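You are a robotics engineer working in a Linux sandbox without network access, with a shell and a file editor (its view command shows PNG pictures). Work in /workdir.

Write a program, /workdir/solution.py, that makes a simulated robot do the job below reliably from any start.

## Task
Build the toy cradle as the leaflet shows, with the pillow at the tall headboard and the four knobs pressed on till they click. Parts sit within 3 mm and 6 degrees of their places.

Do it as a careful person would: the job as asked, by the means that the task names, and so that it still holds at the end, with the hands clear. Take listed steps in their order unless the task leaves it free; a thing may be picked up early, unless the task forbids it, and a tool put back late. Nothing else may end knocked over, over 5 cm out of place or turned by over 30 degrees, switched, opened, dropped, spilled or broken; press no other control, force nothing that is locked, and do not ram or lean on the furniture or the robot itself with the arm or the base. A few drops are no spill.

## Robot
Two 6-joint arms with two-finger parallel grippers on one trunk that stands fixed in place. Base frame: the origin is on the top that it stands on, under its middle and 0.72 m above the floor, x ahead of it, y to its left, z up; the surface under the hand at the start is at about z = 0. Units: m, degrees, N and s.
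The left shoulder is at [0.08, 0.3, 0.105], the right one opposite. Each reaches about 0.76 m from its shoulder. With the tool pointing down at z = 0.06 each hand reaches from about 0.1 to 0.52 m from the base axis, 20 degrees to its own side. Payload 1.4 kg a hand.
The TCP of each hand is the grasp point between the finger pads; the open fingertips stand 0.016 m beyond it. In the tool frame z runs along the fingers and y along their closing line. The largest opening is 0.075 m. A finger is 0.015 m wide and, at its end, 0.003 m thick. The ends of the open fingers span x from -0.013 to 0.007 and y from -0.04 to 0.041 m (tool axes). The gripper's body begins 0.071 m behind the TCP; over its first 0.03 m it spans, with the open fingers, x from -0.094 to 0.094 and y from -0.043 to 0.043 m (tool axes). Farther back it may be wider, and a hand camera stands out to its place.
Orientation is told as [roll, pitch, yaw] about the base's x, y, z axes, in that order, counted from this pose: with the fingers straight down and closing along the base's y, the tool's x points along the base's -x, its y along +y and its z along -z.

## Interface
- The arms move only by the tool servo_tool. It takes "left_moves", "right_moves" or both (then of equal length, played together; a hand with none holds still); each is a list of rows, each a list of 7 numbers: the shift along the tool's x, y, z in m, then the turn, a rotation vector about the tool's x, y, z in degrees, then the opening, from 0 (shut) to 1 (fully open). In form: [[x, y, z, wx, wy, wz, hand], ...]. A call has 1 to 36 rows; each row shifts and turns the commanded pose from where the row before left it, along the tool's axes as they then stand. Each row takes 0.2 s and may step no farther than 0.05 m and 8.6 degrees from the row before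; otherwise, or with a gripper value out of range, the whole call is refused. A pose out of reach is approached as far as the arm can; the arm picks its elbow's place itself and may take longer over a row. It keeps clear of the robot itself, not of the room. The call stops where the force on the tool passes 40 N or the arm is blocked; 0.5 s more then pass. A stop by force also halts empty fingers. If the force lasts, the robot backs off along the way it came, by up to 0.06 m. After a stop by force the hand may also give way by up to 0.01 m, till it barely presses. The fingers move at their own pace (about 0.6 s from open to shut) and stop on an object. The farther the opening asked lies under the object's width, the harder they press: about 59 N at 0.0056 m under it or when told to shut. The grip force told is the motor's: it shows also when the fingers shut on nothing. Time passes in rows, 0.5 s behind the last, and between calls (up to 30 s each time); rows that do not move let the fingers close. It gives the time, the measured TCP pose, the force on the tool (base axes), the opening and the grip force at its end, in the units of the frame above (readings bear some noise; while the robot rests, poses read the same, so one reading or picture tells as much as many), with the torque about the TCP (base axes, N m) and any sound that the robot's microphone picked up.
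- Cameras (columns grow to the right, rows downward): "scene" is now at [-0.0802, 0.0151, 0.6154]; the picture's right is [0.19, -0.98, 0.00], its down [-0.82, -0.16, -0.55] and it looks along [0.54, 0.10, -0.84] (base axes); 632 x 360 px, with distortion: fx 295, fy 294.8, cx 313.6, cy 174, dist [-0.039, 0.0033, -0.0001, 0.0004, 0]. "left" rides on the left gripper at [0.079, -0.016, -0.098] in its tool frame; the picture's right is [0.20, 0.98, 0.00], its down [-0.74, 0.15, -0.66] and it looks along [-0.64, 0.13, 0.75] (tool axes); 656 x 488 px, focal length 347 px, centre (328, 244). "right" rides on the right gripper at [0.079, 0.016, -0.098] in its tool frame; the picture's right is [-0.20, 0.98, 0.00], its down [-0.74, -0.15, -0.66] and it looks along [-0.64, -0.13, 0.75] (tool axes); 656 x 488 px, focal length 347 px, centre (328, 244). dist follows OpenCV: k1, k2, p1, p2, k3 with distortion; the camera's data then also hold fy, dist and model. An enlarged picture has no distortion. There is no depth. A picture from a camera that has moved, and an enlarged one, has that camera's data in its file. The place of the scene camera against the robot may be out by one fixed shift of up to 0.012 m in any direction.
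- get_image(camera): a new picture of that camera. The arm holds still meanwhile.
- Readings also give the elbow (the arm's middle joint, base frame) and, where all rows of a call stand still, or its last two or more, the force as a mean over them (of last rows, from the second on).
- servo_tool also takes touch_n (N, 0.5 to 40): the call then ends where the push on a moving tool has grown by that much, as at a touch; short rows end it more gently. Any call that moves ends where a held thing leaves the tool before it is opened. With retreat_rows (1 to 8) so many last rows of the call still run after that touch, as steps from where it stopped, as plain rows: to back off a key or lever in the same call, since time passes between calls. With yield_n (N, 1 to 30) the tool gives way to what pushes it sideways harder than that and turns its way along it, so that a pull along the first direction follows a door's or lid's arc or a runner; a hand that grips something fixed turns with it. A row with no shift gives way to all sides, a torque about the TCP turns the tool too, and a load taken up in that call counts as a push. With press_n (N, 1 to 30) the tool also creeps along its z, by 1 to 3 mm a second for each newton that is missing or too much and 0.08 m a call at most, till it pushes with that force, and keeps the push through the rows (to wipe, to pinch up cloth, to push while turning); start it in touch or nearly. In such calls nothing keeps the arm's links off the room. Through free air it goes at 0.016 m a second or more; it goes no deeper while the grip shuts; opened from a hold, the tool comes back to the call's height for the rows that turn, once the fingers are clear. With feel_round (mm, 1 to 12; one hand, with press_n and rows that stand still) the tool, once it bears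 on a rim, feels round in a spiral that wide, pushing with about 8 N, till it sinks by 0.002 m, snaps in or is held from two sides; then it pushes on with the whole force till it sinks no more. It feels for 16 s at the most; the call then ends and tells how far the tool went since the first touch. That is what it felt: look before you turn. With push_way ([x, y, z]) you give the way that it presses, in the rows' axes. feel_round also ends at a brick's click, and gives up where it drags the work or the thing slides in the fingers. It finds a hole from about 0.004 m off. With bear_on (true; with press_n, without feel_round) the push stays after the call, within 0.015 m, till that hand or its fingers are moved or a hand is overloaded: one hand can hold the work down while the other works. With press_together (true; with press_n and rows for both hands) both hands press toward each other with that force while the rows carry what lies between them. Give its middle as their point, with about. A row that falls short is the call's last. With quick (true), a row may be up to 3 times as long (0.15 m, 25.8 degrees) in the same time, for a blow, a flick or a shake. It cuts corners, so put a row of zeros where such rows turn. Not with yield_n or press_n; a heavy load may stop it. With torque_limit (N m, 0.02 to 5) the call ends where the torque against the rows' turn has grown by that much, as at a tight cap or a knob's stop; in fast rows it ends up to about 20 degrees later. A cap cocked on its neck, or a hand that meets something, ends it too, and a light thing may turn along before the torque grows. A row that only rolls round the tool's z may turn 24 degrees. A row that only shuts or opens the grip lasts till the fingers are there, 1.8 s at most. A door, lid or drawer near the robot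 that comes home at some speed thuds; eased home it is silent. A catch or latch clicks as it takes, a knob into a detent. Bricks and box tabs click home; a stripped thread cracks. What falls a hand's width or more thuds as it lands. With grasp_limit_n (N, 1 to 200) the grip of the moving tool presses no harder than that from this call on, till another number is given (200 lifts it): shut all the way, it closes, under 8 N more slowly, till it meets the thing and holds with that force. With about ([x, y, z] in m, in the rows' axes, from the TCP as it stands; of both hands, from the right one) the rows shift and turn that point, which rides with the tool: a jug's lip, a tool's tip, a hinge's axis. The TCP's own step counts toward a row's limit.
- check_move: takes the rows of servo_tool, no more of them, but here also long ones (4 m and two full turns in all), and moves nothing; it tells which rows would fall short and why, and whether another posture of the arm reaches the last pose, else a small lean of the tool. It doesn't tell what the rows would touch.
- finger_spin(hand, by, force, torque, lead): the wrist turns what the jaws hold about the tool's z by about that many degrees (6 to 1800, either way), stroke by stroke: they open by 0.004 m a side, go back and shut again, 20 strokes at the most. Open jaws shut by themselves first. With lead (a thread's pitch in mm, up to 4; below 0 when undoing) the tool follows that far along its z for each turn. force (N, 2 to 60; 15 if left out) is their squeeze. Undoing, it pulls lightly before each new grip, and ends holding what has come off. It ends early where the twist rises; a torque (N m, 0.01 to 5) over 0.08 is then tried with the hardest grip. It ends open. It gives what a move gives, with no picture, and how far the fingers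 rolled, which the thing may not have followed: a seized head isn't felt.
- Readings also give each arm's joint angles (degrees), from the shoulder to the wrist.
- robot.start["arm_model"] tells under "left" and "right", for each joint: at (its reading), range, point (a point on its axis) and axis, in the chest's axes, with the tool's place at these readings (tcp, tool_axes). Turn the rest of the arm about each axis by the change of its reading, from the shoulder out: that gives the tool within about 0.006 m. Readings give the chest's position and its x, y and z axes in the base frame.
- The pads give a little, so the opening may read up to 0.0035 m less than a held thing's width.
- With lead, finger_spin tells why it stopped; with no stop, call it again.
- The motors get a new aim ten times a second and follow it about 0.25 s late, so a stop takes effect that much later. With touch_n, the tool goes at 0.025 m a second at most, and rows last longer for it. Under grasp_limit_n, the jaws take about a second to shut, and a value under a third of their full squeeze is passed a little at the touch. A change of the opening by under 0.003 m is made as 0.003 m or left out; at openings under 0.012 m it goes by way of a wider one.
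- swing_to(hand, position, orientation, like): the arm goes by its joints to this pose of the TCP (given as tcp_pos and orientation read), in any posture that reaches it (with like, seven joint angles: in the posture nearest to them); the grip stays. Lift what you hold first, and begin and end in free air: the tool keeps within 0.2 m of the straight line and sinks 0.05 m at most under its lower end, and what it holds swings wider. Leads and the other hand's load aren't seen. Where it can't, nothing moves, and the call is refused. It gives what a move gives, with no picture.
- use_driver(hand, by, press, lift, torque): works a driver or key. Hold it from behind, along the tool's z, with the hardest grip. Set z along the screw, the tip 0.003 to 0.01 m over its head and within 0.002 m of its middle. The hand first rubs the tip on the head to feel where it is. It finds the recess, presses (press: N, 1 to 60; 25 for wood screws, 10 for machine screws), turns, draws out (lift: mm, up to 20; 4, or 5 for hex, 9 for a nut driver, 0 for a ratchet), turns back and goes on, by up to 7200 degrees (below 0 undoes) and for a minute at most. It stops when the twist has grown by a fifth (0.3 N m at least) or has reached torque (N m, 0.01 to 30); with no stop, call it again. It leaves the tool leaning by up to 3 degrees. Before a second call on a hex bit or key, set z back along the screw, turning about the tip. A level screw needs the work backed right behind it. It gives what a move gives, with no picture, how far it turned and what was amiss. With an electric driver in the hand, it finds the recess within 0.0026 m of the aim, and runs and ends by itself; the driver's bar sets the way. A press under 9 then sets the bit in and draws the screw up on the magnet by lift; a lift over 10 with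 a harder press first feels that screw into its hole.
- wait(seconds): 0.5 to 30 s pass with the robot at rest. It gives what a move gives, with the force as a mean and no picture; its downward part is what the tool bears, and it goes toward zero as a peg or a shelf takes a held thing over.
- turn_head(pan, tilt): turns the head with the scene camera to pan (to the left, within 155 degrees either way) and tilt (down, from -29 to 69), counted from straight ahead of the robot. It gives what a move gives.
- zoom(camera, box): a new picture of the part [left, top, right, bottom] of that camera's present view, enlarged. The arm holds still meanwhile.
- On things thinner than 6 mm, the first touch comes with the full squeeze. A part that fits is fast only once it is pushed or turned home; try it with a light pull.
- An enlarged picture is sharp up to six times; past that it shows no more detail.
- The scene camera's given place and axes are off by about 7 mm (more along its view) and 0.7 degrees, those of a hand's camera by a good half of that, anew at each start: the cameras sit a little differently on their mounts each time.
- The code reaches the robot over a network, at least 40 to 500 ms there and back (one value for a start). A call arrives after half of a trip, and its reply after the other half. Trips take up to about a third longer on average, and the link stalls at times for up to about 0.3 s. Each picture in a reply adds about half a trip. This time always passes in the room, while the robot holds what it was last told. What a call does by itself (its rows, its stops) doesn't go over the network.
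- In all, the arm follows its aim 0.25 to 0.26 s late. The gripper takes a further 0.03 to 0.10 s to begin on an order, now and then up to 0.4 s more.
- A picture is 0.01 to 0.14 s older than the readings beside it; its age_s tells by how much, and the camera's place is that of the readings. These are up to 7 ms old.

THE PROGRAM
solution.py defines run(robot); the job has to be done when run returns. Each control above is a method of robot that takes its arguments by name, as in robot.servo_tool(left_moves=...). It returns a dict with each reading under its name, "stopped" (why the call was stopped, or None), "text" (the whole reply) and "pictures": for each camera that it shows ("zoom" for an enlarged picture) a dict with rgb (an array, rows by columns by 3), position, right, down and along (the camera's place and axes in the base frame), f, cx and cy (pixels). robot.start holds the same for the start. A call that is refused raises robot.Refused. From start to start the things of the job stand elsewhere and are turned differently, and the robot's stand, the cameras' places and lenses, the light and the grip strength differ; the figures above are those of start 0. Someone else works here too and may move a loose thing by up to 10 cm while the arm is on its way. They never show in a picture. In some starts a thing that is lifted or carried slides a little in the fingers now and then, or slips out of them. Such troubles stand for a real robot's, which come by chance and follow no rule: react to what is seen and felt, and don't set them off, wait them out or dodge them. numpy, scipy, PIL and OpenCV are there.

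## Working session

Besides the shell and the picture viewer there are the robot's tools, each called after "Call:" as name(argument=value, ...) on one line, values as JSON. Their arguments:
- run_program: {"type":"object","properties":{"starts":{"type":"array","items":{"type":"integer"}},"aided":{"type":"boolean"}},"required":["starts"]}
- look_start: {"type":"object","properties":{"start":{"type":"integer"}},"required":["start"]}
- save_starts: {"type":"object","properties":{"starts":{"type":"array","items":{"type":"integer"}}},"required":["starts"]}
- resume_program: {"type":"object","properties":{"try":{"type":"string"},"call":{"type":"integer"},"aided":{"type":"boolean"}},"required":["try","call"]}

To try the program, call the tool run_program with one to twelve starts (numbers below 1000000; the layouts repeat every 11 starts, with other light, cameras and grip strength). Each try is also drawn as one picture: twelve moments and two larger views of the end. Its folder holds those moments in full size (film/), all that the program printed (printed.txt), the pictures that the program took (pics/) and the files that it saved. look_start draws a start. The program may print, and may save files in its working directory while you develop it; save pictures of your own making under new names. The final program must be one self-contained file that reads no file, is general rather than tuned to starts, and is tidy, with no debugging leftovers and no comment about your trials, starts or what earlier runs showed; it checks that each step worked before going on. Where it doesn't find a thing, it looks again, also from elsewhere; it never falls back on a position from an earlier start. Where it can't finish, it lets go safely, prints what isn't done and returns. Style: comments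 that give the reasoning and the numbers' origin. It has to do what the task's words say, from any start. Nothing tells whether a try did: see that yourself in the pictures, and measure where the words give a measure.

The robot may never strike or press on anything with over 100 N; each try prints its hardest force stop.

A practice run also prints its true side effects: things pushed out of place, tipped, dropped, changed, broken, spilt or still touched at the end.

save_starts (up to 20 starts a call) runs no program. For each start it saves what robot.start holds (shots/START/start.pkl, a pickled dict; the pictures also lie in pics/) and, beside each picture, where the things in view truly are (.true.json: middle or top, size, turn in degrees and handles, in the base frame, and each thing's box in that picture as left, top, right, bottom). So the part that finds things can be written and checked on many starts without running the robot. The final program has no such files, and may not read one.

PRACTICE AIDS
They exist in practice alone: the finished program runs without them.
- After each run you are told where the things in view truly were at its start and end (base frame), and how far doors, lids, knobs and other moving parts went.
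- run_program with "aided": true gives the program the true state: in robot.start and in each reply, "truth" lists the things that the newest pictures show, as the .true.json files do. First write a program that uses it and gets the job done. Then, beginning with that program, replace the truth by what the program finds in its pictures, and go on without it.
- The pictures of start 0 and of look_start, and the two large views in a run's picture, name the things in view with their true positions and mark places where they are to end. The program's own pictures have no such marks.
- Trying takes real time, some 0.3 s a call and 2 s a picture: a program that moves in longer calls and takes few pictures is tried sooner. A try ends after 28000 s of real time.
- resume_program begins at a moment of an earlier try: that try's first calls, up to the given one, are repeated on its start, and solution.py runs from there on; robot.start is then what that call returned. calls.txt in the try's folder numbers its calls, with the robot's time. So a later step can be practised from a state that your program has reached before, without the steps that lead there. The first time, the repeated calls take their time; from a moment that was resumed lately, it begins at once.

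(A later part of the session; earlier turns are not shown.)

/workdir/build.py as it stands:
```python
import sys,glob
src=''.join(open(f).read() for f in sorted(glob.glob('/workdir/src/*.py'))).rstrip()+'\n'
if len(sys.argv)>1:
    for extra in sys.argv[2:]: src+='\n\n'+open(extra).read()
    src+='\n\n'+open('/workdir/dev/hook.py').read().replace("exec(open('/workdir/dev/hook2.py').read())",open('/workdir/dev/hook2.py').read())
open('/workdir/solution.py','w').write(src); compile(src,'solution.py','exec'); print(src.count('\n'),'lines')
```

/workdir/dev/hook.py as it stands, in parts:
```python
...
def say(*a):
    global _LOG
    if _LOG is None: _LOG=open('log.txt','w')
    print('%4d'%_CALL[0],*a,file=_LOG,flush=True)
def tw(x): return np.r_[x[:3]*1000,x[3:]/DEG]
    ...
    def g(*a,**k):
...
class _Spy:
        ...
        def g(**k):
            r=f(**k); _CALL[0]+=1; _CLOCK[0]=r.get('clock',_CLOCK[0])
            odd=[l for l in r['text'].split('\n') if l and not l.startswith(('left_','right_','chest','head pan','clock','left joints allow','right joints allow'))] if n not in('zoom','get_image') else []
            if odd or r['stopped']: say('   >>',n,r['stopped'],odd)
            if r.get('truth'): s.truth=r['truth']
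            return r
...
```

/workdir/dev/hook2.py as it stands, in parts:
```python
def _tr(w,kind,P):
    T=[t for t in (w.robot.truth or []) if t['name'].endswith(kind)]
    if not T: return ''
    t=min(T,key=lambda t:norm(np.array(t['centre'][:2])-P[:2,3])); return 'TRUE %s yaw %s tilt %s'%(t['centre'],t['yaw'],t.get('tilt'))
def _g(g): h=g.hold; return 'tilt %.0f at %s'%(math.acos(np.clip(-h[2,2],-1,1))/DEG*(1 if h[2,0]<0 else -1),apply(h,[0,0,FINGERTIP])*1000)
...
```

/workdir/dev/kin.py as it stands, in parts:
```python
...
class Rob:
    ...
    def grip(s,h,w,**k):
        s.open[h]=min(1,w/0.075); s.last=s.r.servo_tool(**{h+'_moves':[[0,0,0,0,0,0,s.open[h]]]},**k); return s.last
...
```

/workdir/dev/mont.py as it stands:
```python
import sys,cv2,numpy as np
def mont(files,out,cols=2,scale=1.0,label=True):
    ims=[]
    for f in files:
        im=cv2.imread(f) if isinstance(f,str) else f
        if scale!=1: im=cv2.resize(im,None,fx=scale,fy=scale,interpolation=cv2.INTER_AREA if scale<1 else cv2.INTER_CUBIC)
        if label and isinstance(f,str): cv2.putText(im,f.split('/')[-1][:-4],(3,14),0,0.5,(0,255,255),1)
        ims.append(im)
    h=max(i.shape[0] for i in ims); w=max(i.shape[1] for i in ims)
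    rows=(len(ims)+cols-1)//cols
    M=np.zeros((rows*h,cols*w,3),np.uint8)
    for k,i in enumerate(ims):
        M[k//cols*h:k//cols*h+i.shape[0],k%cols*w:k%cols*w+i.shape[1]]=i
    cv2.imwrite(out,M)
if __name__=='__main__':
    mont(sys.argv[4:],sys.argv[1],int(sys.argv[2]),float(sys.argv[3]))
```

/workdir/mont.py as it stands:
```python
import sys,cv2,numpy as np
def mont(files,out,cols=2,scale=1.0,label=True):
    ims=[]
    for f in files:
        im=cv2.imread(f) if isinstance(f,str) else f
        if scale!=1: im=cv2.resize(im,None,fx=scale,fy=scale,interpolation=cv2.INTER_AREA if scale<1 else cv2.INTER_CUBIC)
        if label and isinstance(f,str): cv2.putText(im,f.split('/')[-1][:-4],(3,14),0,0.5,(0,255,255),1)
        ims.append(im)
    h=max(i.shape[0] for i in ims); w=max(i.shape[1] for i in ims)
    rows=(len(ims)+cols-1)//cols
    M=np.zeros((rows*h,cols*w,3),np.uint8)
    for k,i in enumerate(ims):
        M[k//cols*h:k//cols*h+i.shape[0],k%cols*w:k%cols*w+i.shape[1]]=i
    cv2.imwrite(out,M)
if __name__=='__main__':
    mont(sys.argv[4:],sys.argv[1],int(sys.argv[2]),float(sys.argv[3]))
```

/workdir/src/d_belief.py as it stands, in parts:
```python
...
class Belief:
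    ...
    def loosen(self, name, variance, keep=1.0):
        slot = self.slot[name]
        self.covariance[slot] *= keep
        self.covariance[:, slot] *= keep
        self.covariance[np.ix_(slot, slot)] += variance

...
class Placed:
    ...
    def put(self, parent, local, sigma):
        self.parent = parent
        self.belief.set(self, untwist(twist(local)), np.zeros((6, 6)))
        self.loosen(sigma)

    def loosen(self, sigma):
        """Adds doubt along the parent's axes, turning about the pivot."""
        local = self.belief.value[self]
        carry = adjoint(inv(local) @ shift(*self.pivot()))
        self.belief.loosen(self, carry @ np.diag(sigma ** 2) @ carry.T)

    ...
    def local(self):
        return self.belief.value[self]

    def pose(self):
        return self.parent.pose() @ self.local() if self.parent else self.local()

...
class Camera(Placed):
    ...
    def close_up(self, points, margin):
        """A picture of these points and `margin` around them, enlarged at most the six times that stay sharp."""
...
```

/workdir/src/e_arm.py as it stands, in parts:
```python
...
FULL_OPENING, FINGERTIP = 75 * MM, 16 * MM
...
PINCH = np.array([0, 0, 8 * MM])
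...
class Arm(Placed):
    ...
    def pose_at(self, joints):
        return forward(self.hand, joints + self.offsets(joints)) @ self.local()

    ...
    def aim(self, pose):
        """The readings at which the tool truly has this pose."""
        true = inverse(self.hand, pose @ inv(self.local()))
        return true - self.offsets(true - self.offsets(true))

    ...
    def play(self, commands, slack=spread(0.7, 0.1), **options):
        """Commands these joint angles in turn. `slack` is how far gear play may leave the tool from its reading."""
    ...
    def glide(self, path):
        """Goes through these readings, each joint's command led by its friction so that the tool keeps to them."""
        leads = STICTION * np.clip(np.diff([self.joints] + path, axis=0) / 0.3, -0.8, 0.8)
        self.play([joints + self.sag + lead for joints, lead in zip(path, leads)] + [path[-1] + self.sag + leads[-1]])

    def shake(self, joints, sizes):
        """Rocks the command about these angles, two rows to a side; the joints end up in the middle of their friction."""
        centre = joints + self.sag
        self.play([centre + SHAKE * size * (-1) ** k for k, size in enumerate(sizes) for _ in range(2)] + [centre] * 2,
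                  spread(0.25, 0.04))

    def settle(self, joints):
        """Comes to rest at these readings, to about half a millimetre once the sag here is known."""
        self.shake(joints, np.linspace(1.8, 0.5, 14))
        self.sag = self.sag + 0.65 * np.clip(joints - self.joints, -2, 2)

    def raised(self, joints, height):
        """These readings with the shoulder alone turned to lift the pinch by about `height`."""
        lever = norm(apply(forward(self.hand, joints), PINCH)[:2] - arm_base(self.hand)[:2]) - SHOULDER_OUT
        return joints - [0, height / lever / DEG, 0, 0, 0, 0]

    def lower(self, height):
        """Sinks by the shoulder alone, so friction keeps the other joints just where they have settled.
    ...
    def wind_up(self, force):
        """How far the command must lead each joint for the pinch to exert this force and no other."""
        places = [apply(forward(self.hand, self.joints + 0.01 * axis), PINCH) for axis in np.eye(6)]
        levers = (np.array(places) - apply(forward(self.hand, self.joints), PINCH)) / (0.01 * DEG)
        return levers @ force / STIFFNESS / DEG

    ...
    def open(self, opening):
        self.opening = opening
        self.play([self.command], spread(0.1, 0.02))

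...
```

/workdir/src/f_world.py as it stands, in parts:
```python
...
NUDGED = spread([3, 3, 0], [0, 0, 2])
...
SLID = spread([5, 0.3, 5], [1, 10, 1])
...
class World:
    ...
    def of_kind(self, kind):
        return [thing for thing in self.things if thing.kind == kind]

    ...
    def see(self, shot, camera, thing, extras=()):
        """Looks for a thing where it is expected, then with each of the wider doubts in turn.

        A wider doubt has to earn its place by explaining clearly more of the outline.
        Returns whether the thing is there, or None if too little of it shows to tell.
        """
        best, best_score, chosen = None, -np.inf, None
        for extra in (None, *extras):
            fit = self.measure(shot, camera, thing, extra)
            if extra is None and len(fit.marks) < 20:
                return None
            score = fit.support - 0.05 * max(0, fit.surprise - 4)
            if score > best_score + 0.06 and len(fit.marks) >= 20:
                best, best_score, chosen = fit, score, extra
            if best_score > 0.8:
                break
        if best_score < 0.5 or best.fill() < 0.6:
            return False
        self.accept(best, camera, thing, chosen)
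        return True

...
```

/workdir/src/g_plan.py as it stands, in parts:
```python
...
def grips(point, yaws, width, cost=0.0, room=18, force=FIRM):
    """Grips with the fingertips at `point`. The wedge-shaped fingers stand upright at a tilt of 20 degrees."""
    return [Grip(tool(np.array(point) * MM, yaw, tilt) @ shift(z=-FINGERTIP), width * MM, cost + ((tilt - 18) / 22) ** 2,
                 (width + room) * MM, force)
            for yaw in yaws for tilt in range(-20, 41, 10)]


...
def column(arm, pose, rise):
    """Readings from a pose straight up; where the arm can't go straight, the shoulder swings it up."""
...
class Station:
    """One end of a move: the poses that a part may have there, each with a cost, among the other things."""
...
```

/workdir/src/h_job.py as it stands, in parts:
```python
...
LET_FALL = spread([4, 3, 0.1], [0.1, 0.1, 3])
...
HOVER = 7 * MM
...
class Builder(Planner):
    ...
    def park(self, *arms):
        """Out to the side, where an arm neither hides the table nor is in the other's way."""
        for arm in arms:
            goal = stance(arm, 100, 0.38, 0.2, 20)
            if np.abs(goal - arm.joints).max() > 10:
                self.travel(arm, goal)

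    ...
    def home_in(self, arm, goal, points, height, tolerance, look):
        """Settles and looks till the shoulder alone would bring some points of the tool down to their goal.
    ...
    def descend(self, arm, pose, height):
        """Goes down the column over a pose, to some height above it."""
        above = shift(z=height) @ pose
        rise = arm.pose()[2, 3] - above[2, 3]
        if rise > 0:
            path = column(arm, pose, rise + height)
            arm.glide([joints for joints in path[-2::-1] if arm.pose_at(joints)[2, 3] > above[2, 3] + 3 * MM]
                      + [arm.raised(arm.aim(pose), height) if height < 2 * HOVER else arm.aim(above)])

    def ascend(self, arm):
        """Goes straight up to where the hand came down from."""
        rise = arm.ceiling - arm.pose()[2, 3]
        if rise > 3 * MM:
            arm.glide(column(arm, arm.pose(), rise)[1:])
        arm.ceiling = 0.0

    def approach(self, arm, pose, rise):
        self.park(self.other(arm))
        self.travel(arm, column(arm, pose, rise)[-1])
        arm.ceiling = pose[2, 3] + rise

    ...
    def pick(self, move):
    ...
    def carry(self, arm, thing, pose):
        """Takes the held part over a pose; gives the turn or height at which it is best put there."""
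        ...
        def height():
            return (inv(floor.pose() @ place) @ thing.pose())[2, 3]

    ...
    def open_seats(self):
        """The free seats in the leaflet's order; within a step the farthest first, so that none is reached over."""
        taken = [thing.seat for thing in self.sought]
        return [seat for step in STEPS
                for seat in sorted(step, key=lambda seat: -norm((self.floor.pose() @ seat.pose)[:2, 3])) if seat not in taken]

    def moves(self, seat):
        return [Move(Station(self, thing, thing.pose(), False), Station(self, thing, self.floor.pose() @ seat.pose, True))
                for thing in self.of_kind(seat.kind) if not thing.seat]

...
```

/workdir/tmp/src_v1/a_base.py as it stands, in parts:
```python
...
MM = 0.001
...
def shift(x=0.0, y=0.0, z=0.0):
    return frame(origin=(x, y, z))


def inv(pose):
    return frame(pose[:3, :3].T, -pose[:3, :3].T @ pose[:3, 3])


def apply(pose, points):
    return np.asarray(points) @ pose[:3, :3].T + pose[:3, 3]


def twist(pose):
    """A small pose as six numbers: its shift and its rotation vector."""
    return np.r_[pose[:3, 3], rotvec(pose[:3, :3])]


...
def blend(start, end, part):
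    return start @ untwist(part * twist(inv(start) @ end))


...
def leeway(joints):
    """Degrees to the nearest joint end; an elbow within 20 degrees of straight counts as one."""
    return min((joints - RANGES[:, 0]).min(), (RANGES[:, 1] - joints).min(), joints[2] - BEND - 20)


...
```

View /workdir/tmp/a.png

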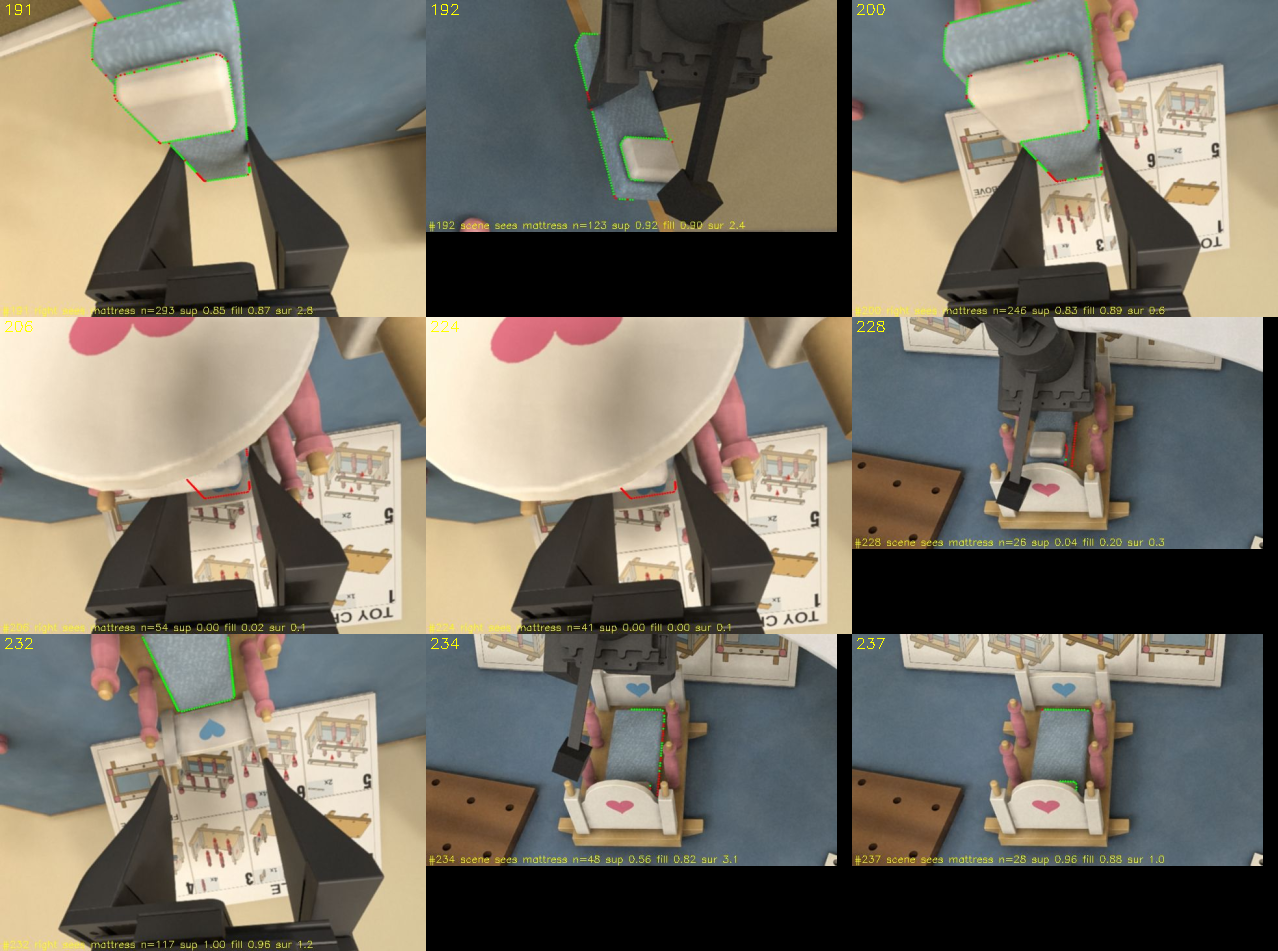

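```bash
cd /workdir && ls runs/017_start0/pics | grep png | tail -22 | tr '\n' ' '; grep -n '' runs/017_start0/calls.txt | tail -42 | cut -c1-150; python3 - <<'E'
import cv2,numpy as np
a=cv2.imread('runs/017_start0/fits/206.jpg')[150:330,220:460]; a=cv2.resize(a,None,fx=2.6,fy=2.6,interpolation=cv2.INTER_CUBIC)
b=cv2.imread('runs/017_start0/fits/210.jpg')[110:290,190:430]; b=cv2.resize(b,None,fx=2.6,fy=2.6,interpolation=cv2.INTER_CUBIC)
cv2.imwrite('tmp/a.png',np.hstack([a,b]))
E
```

```text
304_left.png 305_zoom.png 309_right.png 312_right.png 315_right.png 323_right.png 324_zoom.png 326_right.png 327_zoom.png 329_right.png 330_zoom.png 334_right.png 335_zoom.png 337_right.png 338_zoom.png 340_right.png 341_zoom.png 346_right.png 347_zoom.png 351_zoom.png 354_zoom.png 357_zoom.png 277:277 503.3 s get_image
278:278 504.6 s servo_tool
279:279 505.8 s servo_tool
280:280 507.0 s servo_tool
281:281 508.1 s servo_tool
282:282 512.5 s servo_tool
283:283 514.6 s servo_tool
284:284 514.7 s get_image
285:285 514.8 s zoom
286:286 519.0 s servo_tool
287:287 519.1 s get_image
288:288 519.2 s zoom
289:289 526.3 s servo_tool
290:290 526.4 s get_image
291:291 526.5 s zoom
292:292 528.7 s servo_tool
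293:293 535.2 s servo_tool
294:294 535.3 s get_image
295:295 535.4 s zoom
296:296 542.8 s servo_tool
297:297 542.8 s get_image
298:298 542.9 s zoom
299:299 550.0 s servo_tool
300:300 550.0 s get_image
301:301 550.1 s zoom
302:302 552.1 s servo_tool
303:303 553.2 s servo_tool
304:304 554.6 s servo_tool
305:305 556.8 s servo_tool
306:306 556.8 s get_image
307:307 556.9 s zoom
308:308 565.2 s servo_tool
309:309 566.4 s servo_tool
310:310 566.4 s zoom
311:311 567.5 s servo_tool
312:312 568.5 s servo_tool
313:313 569.1 s zoom
314:314 574.6 s servo_tool
315:315 575.5 s servo_tool
316:316 576.2 s zoom
317:317 581.8 s servo_tool
318:318 582.8 s servo_tool
```

View /workdir/tmp/a.png

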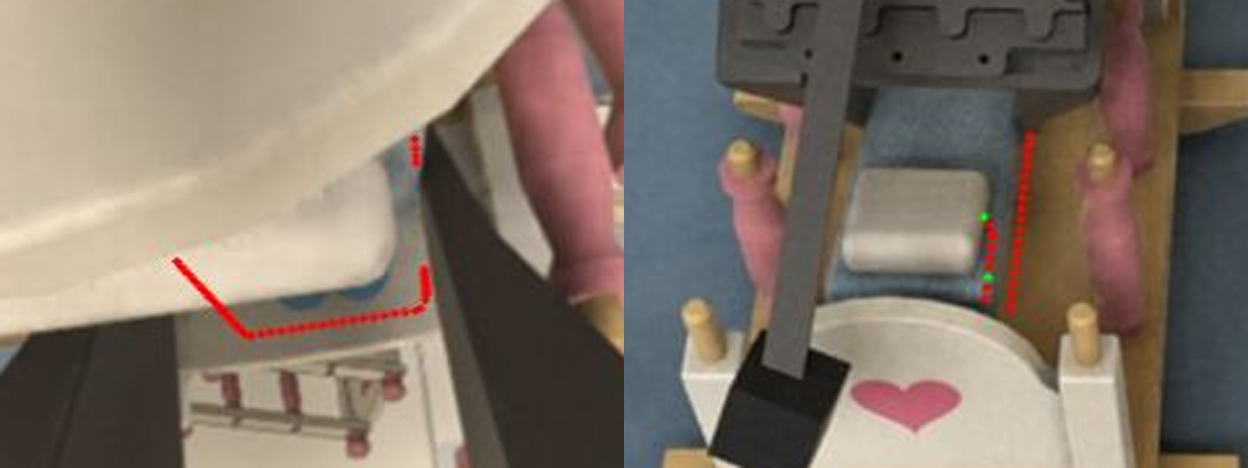

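```bash
cd /workdir && cat > dev/x_mat.py <<'E'
def RESUME(w):
    seat=w.open_seats()[0]; move=min(w.moves(seat),key=lambda m:m.cost); w.pick(move)
    arm,thing,floor=move.arm,move.source.thing,w.floor
    turn=w.carry(arm,thing,floor.pose()@seat.pose)
    goal=lambda: floor.pose()@seat.pose@turn@inv(thing.local())
    def look(): 
        r=w.look([arm.camera,w.scene],[(floor,(NUDGED,)),(thing,(SLID,))]); say('AT',r,tw(twist(inv(floor.pose()@seat.pose)@thing.pose())),'joints',arm.joints,'F',arm.force)
    look(); arm.settle(arm.joints); look()
    path=column(arm,goal(),arm.pose()[2,3]-goal()[2,3])
    for j in path: say('col',tw(twist(inv(floor.pose()@seat.pose)@arm.pose_at(j)@thing.local())),leeway(j))
    for j in path[-2::-1]:
        arm.glide([j]); look()
    arm.open(thing.grip.parting); w.close_up(w.scene,floor)
E
echo "017_start0 268" > dev/resume.txt; python3 build.py dev dev/x_mat.py
```

```text
1753 lines
```

Call:
resume_program(try="017_start0", call=268, aided=true)

```text
start 0: the program ran to its end; ended at 536 s after 45 calls; force stops 0; side effects: none; picture: runs/018_start0/film.png
truly, at the start (base frame, m): cradle floor middle [0.342, 0.091, 0.018], turned -1.0 degrees; headboard middle [0.299, 0.378, 0.054], turned -103.0 degrees; footboard middle [0.288, 0.33, 0.053], turned -103.0 degrees; spindle middle [0.248, 0.287, 0.048], turned -103.0 degrees; spindle middle [0.306, 0.274, 0.048], turned -103.0 degrees; spindle middle [0.238, 0.243, 0.048], turned -103.0 degrees; spindle middle [0.296, 0.229, 0.048], turned -103.0 degrees; cradle mattress middle [0.378, -0.371, 0.013], turned -5.0 degrees; cradle rail middle [0.163, 0.007, 0.005], turned 52.0 degrees; cradle rail middle [0.197, -0.204, 0.005], turned 67.0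 degrees; cradle knob middle [0.367, -0.189, 0.012], turned 168.0 degrees; cradle knob middle [0.314, -0.223, 0.012], turned -59.0 degrees; cradle knob middle [0.427, -0.188, 0.012], turned 143.0 degrees; cradle knob middle [0.322, -0.271, 0.012], turned -168.0 degrees; peg holder middle [0.283, 0.309, 0.008], turned -103.0 degrees; soother middle [0.438, 0.44, 0.015], turned -90.0 degrees
truly, at the end (base frame, m): cradle floor middle [0.342, 0.091, 0.018], turned -1.0 degrees; headboard middle [0.258, 0.093, 0.074], turned 179.0 degrees; footboard middle [0.426, 0.089, 0.073], turned 179.0 degrees; spindle middle [0.313, 0.047, 0.068], turned -152.0 degrees; spindle middle [0.368, 0.046, 0.068], turned -166.0 degrees; spindle middle [0.315, 0.137, 0.068], turned -121.0 degrees; spindle middle [0.371, 0.135, 0.068], turned -122.0 degrees; cradle mattress middle [0.341, 0.092, 0.049], turned -2.0 degrees; cradle rail middle [0.163, 0.007, 0.005], turned 52.0 degrees; cradle rail middle [0.197, -0.204, 0.005], turned 67.0 degrees; peg holder middle [0.285, 0.309, 0.008], turned -102.0 degrees; leaflet middle [0.603, 0.099, 0.133], turned -95.0 degrees; soother middle [0.438, 0.44, 0.015], turned -90.0 degrees; right doll leg middle [0.27, 0.505, 0.016], turned -90.0 degrees; voice drum middle [0.438, 0.485, 0.025], turned -90.0 degrees; left doll leg middle [0.346, 0.505, 0.016], turned -90.0 degrees
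```

```bash
cd /workdir && ./lg 018
```

```text
 268 PICK mattress right cost 3.7 tilt 30 at [-10.   0.   7.] (392.8 -368.3 -0.0 yaw 175.8 lean 0.0)
 277   home_in left 6.2 miss [0.27 0.15 0.26 0.15] n 1
 280   lower 6.2 went 8.0 F [-0.6  0.6  0.6]
 281   grasp w 40.3 off [-1.44 -0.   -1.21 -0.   -0.2   0.  ]
 287 AT [True, True] [  8.32   0.7  111.78  -2.34   0.9    1.01] joints [ 58.41  39.93  41.35  79.63 115.3   55.61] F [-3.6 -3.7 -2.6]
 290 AT [True, True] [  9.27   1.65 109.61  -2.09   0.63   1.06] joints [ 58.49  39.66  42.17  79.38 115.13  55.65] F [-0.1  0.7 -0.7]
 290 col [ 0.01  0.   28.    0.   -0.   -0.  ] 25.502360274654706
 290 col [ 0.01  0.   34.    0.   -0.   -0.  ] 24.05458651651348
 290 col [ 0.02  0.   42.    0.   -0.   -0.  ] 22.0645100109801
 290 col [ 0.02  0.   52.67  0.   -0.   -0.  ] 19.284523182870686
 290 col [ 0.03  0.   66.89  0.   -0.   -0.  ] 15.280641899252203
 290 col [ 0.03  0.   85.85  0.   -0.   -0.  ] 7.516706557263056
 290 col [  0.62   0.96 105.83  -2.11   1.28   0.  ] 7.516706557263056
 290 col [  0.62   0.96 109.61  -2.11   1.28   0.  ] 5.268718262292765
 293 AT [True, True] [  1.1    1.12 110.54  -2.8    1.28  -0.06] joints [ 57.64  40.2   41.26  78.94 115.4   55.99] F [-2.  -3.3 -1.9]
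 296 AT [True, True] [ 1.1  -1.04 89.53 -0.38  0.87 -0.38] joints [ 58.04  43.11  41.1   78.9  115.67  56.01] F [-1.2 -2.9 -1.9]
 299 AT [True, True] [ 3.26  0.24 65.3   0.09  0.05 -0.64] joints [ 57.74  41.88  49.64  73.06 115.59  56.03] F [1.7 3.2 1. ]
 302 AT [True, True] [ 2.95 -0.22 48.52  0.26 -1.68 -0.53] joints [ 58.02  40.71  54.52  68.94 115.58  56.01] F [1.7 3.3 0.7]
 305       see -> False mattress
 305 AT [True, True] [ 2.42  0.01 38.33  0.33 -0.61 -0.68] joints [ 57.8   40.37  57.6   66.28 115.63  56.03] F [2.3 3.3 0.5]
 308 AT [True, True] [ 2.07 -0.39 31.52  0.07  0.1  -0.53] joints [ 57.96  40.17  59.46  64.44 115.65  56.09] F [ 1.4  5.  -0.1]
 311 AT [True, True] [-0.59 -1.03 34.13 -0.8  10.43  0.23] joints [ 57.82  39.78  61.5   62.58 115.64  56.05] F [2.1 4.6 0.7]
 313 END clock 536.1 cpu 6
```

```bash
cd /workdir && grep '#[0-9]* ' runs/018_start0/log.txt | tail -16 | cut -c1-140; n=$(ls runs/018_start0/fits | tail -9); cd runs/018_start0/fits && python3 /workdir/mont.py /workdir/tmp/a.png 3 0.65 $n
```

```text
 305       #38 right sees mattress n=70 sup 0.36 fill 0.47 sur 1.3 [-1.84  0.03 -1.09  0.01  0.96  0.04]
 305       #39 right sees mattress n=80 sup 0.23 fill 0.84 sur 2.4 +5 [  0.15   0.18  -3.96   0.71 -12.56  -1.52]
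 305       #40 scene sees floor n=211 sup 0.90 fill 0.94 sur 0.7 [ 0.    0.05 -0.    0.   -0.    0.  ]
 305       #41 scene sees mattress n=24 sup 0.75 fill 0.63 sur 0.5 [-0.48 -0.03  0.63 -0.03  1.23 -0.  ]
 305       #42 scene sees mattress n=25 sup 0.60 fill 0.65 sur 0.6 +5 [-0.95 -0.17  1.46 -0.12  2.37  0.1 ]
 308       #43 right sees floor n=162 sup 0.81 fill 0.92 sur 1.8 [ 0.87 -1.12  0.33 -0.01 -0.03  0.  ]
 308       #44 right sees mattress n=17 sup 0.18 fill 0.00 sur 0.4 [ 0.38 -0.02 -0.62 -0.13 -0.95 -0.01]
 308       #45 scene sees floor n=207 sup 0.90 fill 0.95 sur 0.5 [ 0.    0.03  0.    0.01 -0.    0.01]
 308       #46 scene sees mattress n=24 sup 0.62 fill 0.61 sur 1.0 [-0.27  0.07 -0.05 -0.11  0.56  0.06]
 308       #47 scene sees mattress n=25 sup 0.64 fill 0.69 sur 2.5 +5 [-2.13 -0.46  7.84 -1.07  9.91  0.6 ]
 311       #48 right sees floor n=141 sup 0.74 fill 0.90 sur 1.8 [-0.47  0.92  0.12  0.03 -0.11 -0.14]
 311       #49 right sees floor n=136 sup 0.74 fill 0.90 sur 0.6 +3 [-0.61  0.97  0.1   0.02 -0.05 -0.26]
 311       #50 right sees mattress n=0 sup 0.00 fill 0.00 sur 0.0 [0. 0. 0. 0. 0. 0.]
 311       #51 scene sees floor n=213 sup 0.93 fill 0.95 sur 0.4 [ 0.01  0.01  0.01  0.01 -0.    0.  ]
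 311       #52 scene sees mattress n=22 sup 0.59 fill 0.64 sur 0.6 [ 0.19  0.01  0.28 -0.15  0.09  0.11]
 311       #53 scene sees mattress n=23 sup 0.65 fill 0.61 sur 2.6 +5 [-2.02 -0.41  8.77 -0.73 10.09  0.77]
```

View /workdir/tmp/a.png

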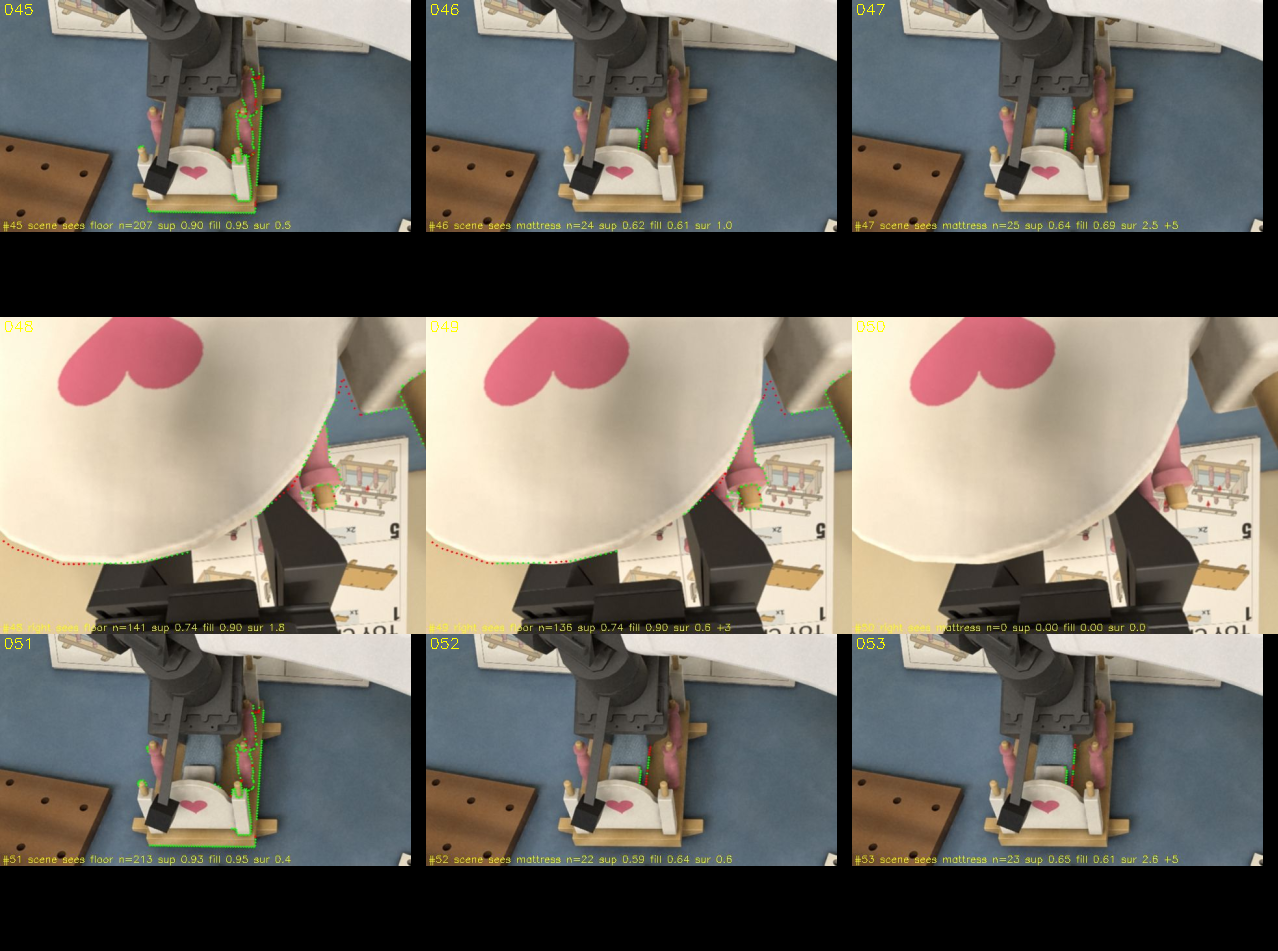

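```bash
cd /workdir && python3 - <<'E'
def sub(f,a,b,n=1):
    s=open(f).read(); assert s.count(a)>=1,(f,a); open(f,'w').write(s.replace(a,b) if n==0 else s.replace(a,b,n))
f='src/f_world.py'
sub(f,'''            if score > best_score + 0.06 and len(fit.marks) >= 20:
                best, best_score, chosen = fit, score, extra
''','''            if extra is None or score > max(0.65, best_score + 0.04 + 4 / max(len(fit.marks), 1)) and len(fit.marks) >= 35:
                best, best_score, chosen = fit, score, extra
''')
f='src/h_job.py'
sub(f,'''        """Goes down the column over a pose, to some height above it."""
        above = shift(z=height) @ pose
        rise = arm.pose()[2, 3] - above[2, 3]
        if rise > 0:
            path = column(arm, pose, rise + height)
''','''        """Centres on the column over a pose, then goes down it to some height above the pose."""
        above = shift(z=height) @ pose
        rise = arm.pose()[2, 3] - above[2, 3]
        if rise > 0:
            path = column(arm, pose, rise + height)
            arm.settle(path[-1])
''')
sub(f,'''            arm.settle(arm.joints)
            look()
            self.descend(arm, goal(), HOVER)
            arm.lower(self.home_in(arm, goal, points, HOVER, 0.8 * MM, look))
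''','''            arm.settle(column(arm, goal(), height())[-1])
            look()
            self.descend(arm, goal(), HOVER)
            arm.lower(self.home_in(arm, goal, points, HOVER, 0.8 * MM, look))
''')
E
cat > dev/x_mat.py <<'E'
def RESUME(w):
    seat=w.open_seats()[0]; thing=w.of_kind('mattress')[0]; floor=w.floor
    def off():
        w.park(*w.arms); thing.loosen(LET_FALL); r=w.look([w.scene],[(floor,(NUDGED,)),(thing,())]); say('OFF',r,tw(twist(inv(seat.pose)@thing.local())),_tr(w,'mattress',thing.pose()),_tr(w,'floor',floor.pose()))
    thing.put(floor,seat.pose@shift(.004),LET_FALL); off()
    for depth,want in ((2,(0,0)),(4,(-3,0)),(4,(0,3))):
        st=Station(w,thing,thing.pose(),False)
        G=[g for x in (-10,0,10) for g in grips((x,0,16.5),range(0,360,45),0,0,10)]
        cost,arm,grip=min([(g.cost+st.best(a,g)[0],a,g) for a in w.arms for g in G],key=lambda o:o[0]); say('PUSH',cost,arm.hand,_g(grip))
        arm.opening=grip.opening; w.approach(arm,thing.pose()@grip.hold,st.rise)
        look=lambda: w.look([arm.camera],[(floor,(NUDGED,))])
        look(); goal=lambda: thing.pose()@grip.hold
        w.descend(arm,goal(),HOVER)
        arm.lower(w.home_in(arm,goal,np.array([[0,0,FINGERTIP]]),HOVER,1*MM,look)+depth*MM)
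        a=shift(z=-depth*MM)@goal(); b=shift(z=-depth*MM)@floor.pose()@seat.pose@shift(want[0]*MM,want[1]*MM)@grip.hold
        for part in (0,.25,.5,.75,1):
            arm.shake(arm.aim(blend(a,b,part)),[0.9,0.9]); say('  at',apply(inv(floor.pose()@seat.pose)@arm.pose(),[0,0,FINGERTIP])*1000,'F',arm.force)
        look(); arm.glide([arm.raised(arm.joints,.012)]); w.ascend(arm); off()
E
echo "017_start0 310" > dev/resume.txt; ls runs/017_start0/state; python3 build.py dev dev/x_mat.py
```

```text
108.pkl
146.pkl
18.pkl
188.pkl
225.pkl
268.pkl
312.pkl
315.pkl
63.pkl
1759 lines
```

```bash
cd /workdir && echo "017_start0 312" > dev/resume.txt
```

```text
(no output)
```

Call:
resume_program(try="017_start0", call=312, aided=true)

```text
start 0: the program ran to its end; ended at 710 s after 61 calls; force stops 0; side effects: none; picture: runs/019_start0/film.png
truly, at the start (base frame, m): cradle floor middle [0.342, 0.091, 0.018], turned -1.0 degrees; headboard middle [0.299, 0.378, 0.054], turned -103.0 degrees; footboard middle [0.288, 0.33, 0.053], turned -103.0 degrees; spindle middle [0.248, 0.287, 0.048], turned -103.0 degrees; spindle middle [0.306, 0.274, 0.048], turned -103.0 degrees; spindle middle [0.238, 0.243, 0.048], turned -103.0 degrees; spindle middle [0.296, 0.229, 0.048], turned -103.0 degrees; cradle mattress middle [0.378, -0.371, 0.013], turned -5.0 degrees; cradle rail middle [0.163, 0.007, 0.005], turned 52.0 degrees; cradle rail middle [0.197, -0.204, 0.005], turned 67.0 degrees; cradle knob middle [0.367, -0.189, 0.012], turned 168.0 degrees; cradle knob middle [0.314, -0.223, 0.012], turned -59.0 degrees; cradle knob middle [0.427, -0.188, 0.012], turned 143.0 degrees; cradle knob middle [0.322, -0.271, 0.012], turned -168.0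 degrees; peg holder middle [0.283, 0.309, 0.008], turned -103.0 degrees; soother middle [0.438, 0.44, 0.015], turned -90.0 degrees
truly, at the end (base frame, m): cradle floor middle [0.342, 0.091, 0.018], turned -1.0 degrees; headboard middle [0.258, 0.093, 0.074], turned 179.0 degrees; footboard middle [0.426, 0.089, 0.073], turned 179.0 degrees; spindle middle [0.313, 0.047, 0.068], turned -152.0 degrees; spindle middle [0.368, 0.046, 0.068], turned -166.0 degrees; spindle middle [0.315, 0.137, 0.068], turned -121.0 degrees; spindle middle [0.371, 0.135, 0.068], turned -122.0 degrees; cradle mattress middle [0.338, 0.091, 0.049], turned -2.0 degrees; cradle rail middle [0.163, 0.007, 0.005], turned 52.0 degrees; cradle rail middle [0.197, -0.204, 0.005], turned 67.0 degrees; cradle knob middle [0.367, -0.189, 0.012], turned 168.0 degrees; cradle knob middle [0.314, -0.223, 0.012], turned -59.0 degrees; cradle knob middle [0.427, -0.188, 0.012], turned 143.0 degrees; cradle knob middle [0.322, -0.271, 0.012], turned -168.0 degrees; right doll leg middle [0.27, 0.505, 0.016], turned -90.0 degrees; left doll leg middle [0.346, 0.505, 0.016], turned -90.0 degrees
```

```bash
cd /workdir && ./lg 019
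```

```text
 313 OFF [True, True] [ 3.58 -0.12 -0.04  0.02 -0.15  0.13] TRUE [0.337, 0.091, 0.049] yaw -2.0 tilt 0 TRUE [0.342, 0.091, 0.018] yaw -1.0 tilt 0
 313 PUSH 3.021166303866297 left tilt -0 at [10.   0.  16.5]
 319   home_in left 7.0 miss [ 0.33 -0.34] n 1
 323   lower 9.0 went 8.0 F [-0.6  0.6  1.6]
 324   at [13.21 -0.06 16.12] F [0.3 0.1 1.9]
 325   at [12.87  0.07 16.42] F [ 0.1 -0.6  1.7]
 326   at [12.46  0.08 16.63] F [-0.4  0.  -0.1]
 327   at [12.31 -0.2  16.83] F [-1.   0.8 -0.3]
 328   at [10.86  0.26 17.04] F [-0.9  0.1 -0.2]
 333 OFF [True, True] [ 3.3  -0.22 -0.08  0.03 -0.29  0.22] TRUE [0.337, 0.091, 0.049] yaw -2.0 tilt 0 TRUE [0.342, 0.091, 0.018] yaw -1.0 tilt 0
 333 PUSH 3.0931363322162713 left tilt -0 at [10.   0.  16.5]
 339   home_in left 6.5 miss [-0.91  0.36] n 1
 343   lower 10.5 went 8.8 F [-2.4  1.7  1.9]
 344   at [13.4  -0.57 16.15] F [0.7 0.  1.9]
 345   at [12.81 -0.69 16.75] F [-0.8  0.1 -0.2]
 346   at [12.38 -0.4  16.76] F [-1.   0.6 -0.7]
 347   at [10.98  0.23 16.66] F [0.2 0.  1.2]
 348   at [ 8.15  0.67 16.87] F [ 1.2 -0.1  0.5]
 353 OFF [True, True] [ 2.68  0.04 -0.13  0.04 -0.45  0.01] TRUE [0.338, 0.091, 0.049] yaw -2.0 tilt 0 TRUE [0.342, 0.091, 0.018] yaw -1.0 tilt 0
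 353 PUSH 3.1057273927354494 left tilt -0 at [10.   0.  16.5]
 359   home_in left 7.3 miss [-0.47 -0.09] n 1
 363   lower 11.3 went 9.9 F [-1.1  1.4  2.2]
 364   at [12.66 -0.14 15.08] F [ 0.6 -1.4  2. ]
 365   at [12.28  0.88 15.49] F [ 1.4 -0.6  0.4]
 366   at [12.24  1.38 15.99] F [-0.1  0.6  1.2]
 367   at [11.47  1.75 16.9 ] F [1.4 0.  1.7]
 368   at [10.4   2.05 16.5 ] F [ 0.  -0.5  1.5]
 373 OFF [True, True] [ 2.28 -0.05 -0.2   0.05 -0.56  0.03] TRUE [0.338, 0.091, 0.049] yaw -2.0 tilt 0 TRUE [0.342, 0.091, 0.018] yaw -1.0 tilt 0
 373 END clock 710.3 cpu 8
```

```bash
cd /workdir && cat > dev/x_mat.py <<'E'
def RESUME(w):
    seat=w.open_seats()[0]; thing=w.of_kind('mattress')[0]; floor=w.floor
    def off():
        w.park(*w.arms); thing.loosen(LET_FALL); r=w.look([w.scene],[(floor,(NUDGED,)),(thing,())]); say('OFF',r,tw(twist(inv(seat.pose)@thing.local())),_tr(w,'mattress',thing.pose()),_tr(w,'floor',floor.pose()))
    thing.put(floor,seat.pose@shift(.004),LET_FALL); off()
    for push,way in ((4,(-1,0)),(9,(-1,0)),(9,(0,1))):
        st=Station(w,thing,thing.pose(),False)
        G=[g for x in (-10,0,10) for g in grips((x,0,16.5),range(0,360,45),0,0,10)]
        cost,arm,grip=min([(g.cost+st.best(a,g)[0],a,g) for a in w.arms for g in G],key=lambda o:o[0]); say('PUSH',cost,arm.hand,_g(grip))
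        arm.opening=grip.opening; w.approach(arm,thing.pose()@grip.hold,st.rise)
        look=lambda: w.look([arm.camera],[(floor,(NUDGED,))])
        look(); goal=lambda: thing.pose()@grip.hold
        w.descend(arm,goal(),HOVER)
        arm.lower(w.home_in(arm,goal,np.array([[0,0,FINGERTIP]]),HOVER,1*MM,look)+1*MM)
        rest=arm.joints+arm.sag; d=floor.pose()[:3,:3]@np.r_[way,0]; start=apply(arm.pose(),PINCH)
        for side in np.arange(0,25,1.5):
            arm.play([rest+arm.wind_up(d*side-[0,0,push])]*2); say('  at',apply(inv(floor.pose()@seat.pose)@arm.pose(),[0,0,FINGERTIP])*1000)
            if (apply(arm.pose(),PINCH)-start)@d>.004: break
        look(); arm.glide([arm.raised(arm.joints,.012)]); w.ascend(arm); off()
E
python3 build.py dev dev/x_mat.py
```

```text
1760 lines
```

Call:
resume_program(try="017_start0", call=312, aided=true)

```text
start 0: the program ran to its end; ended at 691 s after 53 calls; force stops 0; side effects: none; picture: runs/020_start0/film.png
truly, at the start (base frame, m): cradle floor middle [0.342, 0.091, 0.018], turned -1.0 degrees; headboard middle [0.299, 0.378, 0.054], turned -103.0 degrees; footboard middle [0.288, 0.33, 0.053], turned -103.0 degrees; spindle middle [0.248, 0.287, 0.048], turned -103.0 degrees; spindle middle [0.306, 0.274, 0.048], turned -103.0 degrees; spindle middle [0.238, 0.243, 0.048], turned -103.0 degrees; spindle middle [0.296, 0.229, 0.048], turned -103.0 degrees; cradle mattress middle [0.378, -0.371, 0.013], turned -5.0 degrees; cradle rail middle [0.163, 0.007, 0.005], turned 52.0 degrees; cradle rail middle [0.197, -0.204, 0.005], turned 67.0 degrees; cradle knob middle [0.367, -0.189, 0.012], turned 168.0 degrees; cradle knob middle [0.314, -0.223, 0.012], turned -59.0 degrees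; cradle knob middle [0.427, -0.188, 0.012], turned 143.0 degrees; cradle knob middle [0.322, -0.271, 0.012], turned -168.0 degrees; peg holder middle [0.283, 0.309, 0.008], turned -103.0 degrees; soother middle [0.438, 0.44, 0.015], turned -90.0 degrees
truly, at the end (base frame, m): cradle floor middle [0.342, 0.091, 0.018], turned -1.0 degrees; headboard middle [0.258, 0.093, 0.074], turned 179.0 degrees; footboard middle [0.426, 0.089, 0.073], turned 179.0 degrees; spindle middle [0.313, 0.047, 0.068], turned -152.0 degrees; spindle middle [0.369, 0.046, 0.068], turned -165.0 degrees; spindle middle [0.315, 0.137, 0.068], turned -121.0 degrees; spindle middle [0.371, 0.135, 0.068], turned -122.0 degrees; cradle mattress middle [0.339, 0.089, 0.049], turned -2.0 degrees; cradle rail middle [0.163, 0.007, 0.005], turned 52.0 degrees; cradle rail middle [0.197, -0.204, 0.005], turned 67.0 degrees; cradle knob middle [0.367, -0.189, 0.012], turned 168.0 degrees; cradle knob middle [0.314, -0.223, 0.012], turned -59.0 degrees; cradle knob middle [0.427, -0.188, 0.012], turned 143.0 degrees; cradle knob middle [0.322, -0.271, 0.012], turned -168.0 degrees; right doll leg middle [0.27, 0.505, 0.016], turned -90.0 degrees; left doll leg middle [0.346, 0.505, 0.016], turned -90.0 degrees
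```

```bash
cd /workdir && ./lg 020 | sed 's/pinch \[[^]]*\]//' | awk '/press/{p=$0; next} / at /{print p, $0; next} {print}' | tr -s ' ' | cut -c1-150
```

```text
 313 OFF [True, True] [ 3.63 -0.08 -0.04 0.02 -0.16 0.1 ] TRUE [0.337, 0.091, 0.049] yaw -2.0 tilt 0 TRUE [0.342, 0.091, 0.018] yaw -1.0 tilt 0
 313 PUSH 3.021974740158844 left tilt -0 at [10. 0. 16.5]
 319 home_in left 6.2 miss [-0.02 0.3 ] n 1
 323 lower 7.2 went 6.0 F [-1.1 0. 0.4]
 323 press [ 0. -0. -4.] F [-1.1 0. 0.4] 324 at [12.85 -0.55 16.63]
 324 press [ 1.5 -0.02 -4. ] F [-0.4 0. 0.9] 325 at [ 9.27 1.25 16.04]
 330 OFF [True, True] [ 3. 0.28 -0.08 0.02 -0.3 -0.02] TRUE [0.338, 0.091, 0.049] yaw -2.0 tilt 0 TRUE [0.342, 0.091, 0.018] yaw -1.0 tilt 0
 324 press [ 1.5 -0.02 -4. ] F [-0.4 0. 0.9] 330 PUSH 3.0420044962264656 left tilt -0 at [10. 0. 16.5]
 336 home_in left 6.9 miss [-0.44 0.37] n 1
 340 lower 7.9 went 7.6 F [-1.5 0.4 0. ]
 340 press [ 0. -0. -9.] F [-1.5 0.4 0. ] 341 at [11.65 1.52 13.04]
 341 press [ 1.5 -0.02 -9. ] F [-1. -0.7 2.9] 342 at [ 8.27 1.89 12.85]
 347 OFF [True, True] [ 2.46 0.49 -0.13 0.03 -0.47 0. ] TRUE [0.338, 0.09, 0.049] yaw -2.0 tilt 0 TRUE [0.342, 0.091, 0.018] yaw -1.0 tilt 0
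 341 press [ 1.5 -0.02 -9. ] F [-1. -0.7 2.9] 347 PUSH 3.1149806710554047 left tilt -0 at [10. 0. 16.5]
 353 home_in left 6.5 miss [-0.24 0.55] n 1
 357 lower 7.5 went 8.4 F [-0.9 0.5 0.6]
 357 press [-0. -0. -9.] F [-0.9 0.5 0.6] 358 at [11.3 -0.94 12.94]
 358 press [-0.02 -1.5 -9. ] F [0.1 0. 4.4] 359 at [12.17 0.74 12.95]
 359 press [-0.03 -3. -9. ] F [-0.4 1. 4.5] 360 at [10.83 3.7 12.68]
 365 OFF [True, True] [ 1.4 1.25 -0.2 0.04 -0.56 0.14] TRUE [0.339, 0.089, 0.049] yaw -2.0 tilt 0 TRUE [0.342, 0.091, 0.018] yaw -1.0 tilt 0
 365 END clock 690.7 cpu 8
```

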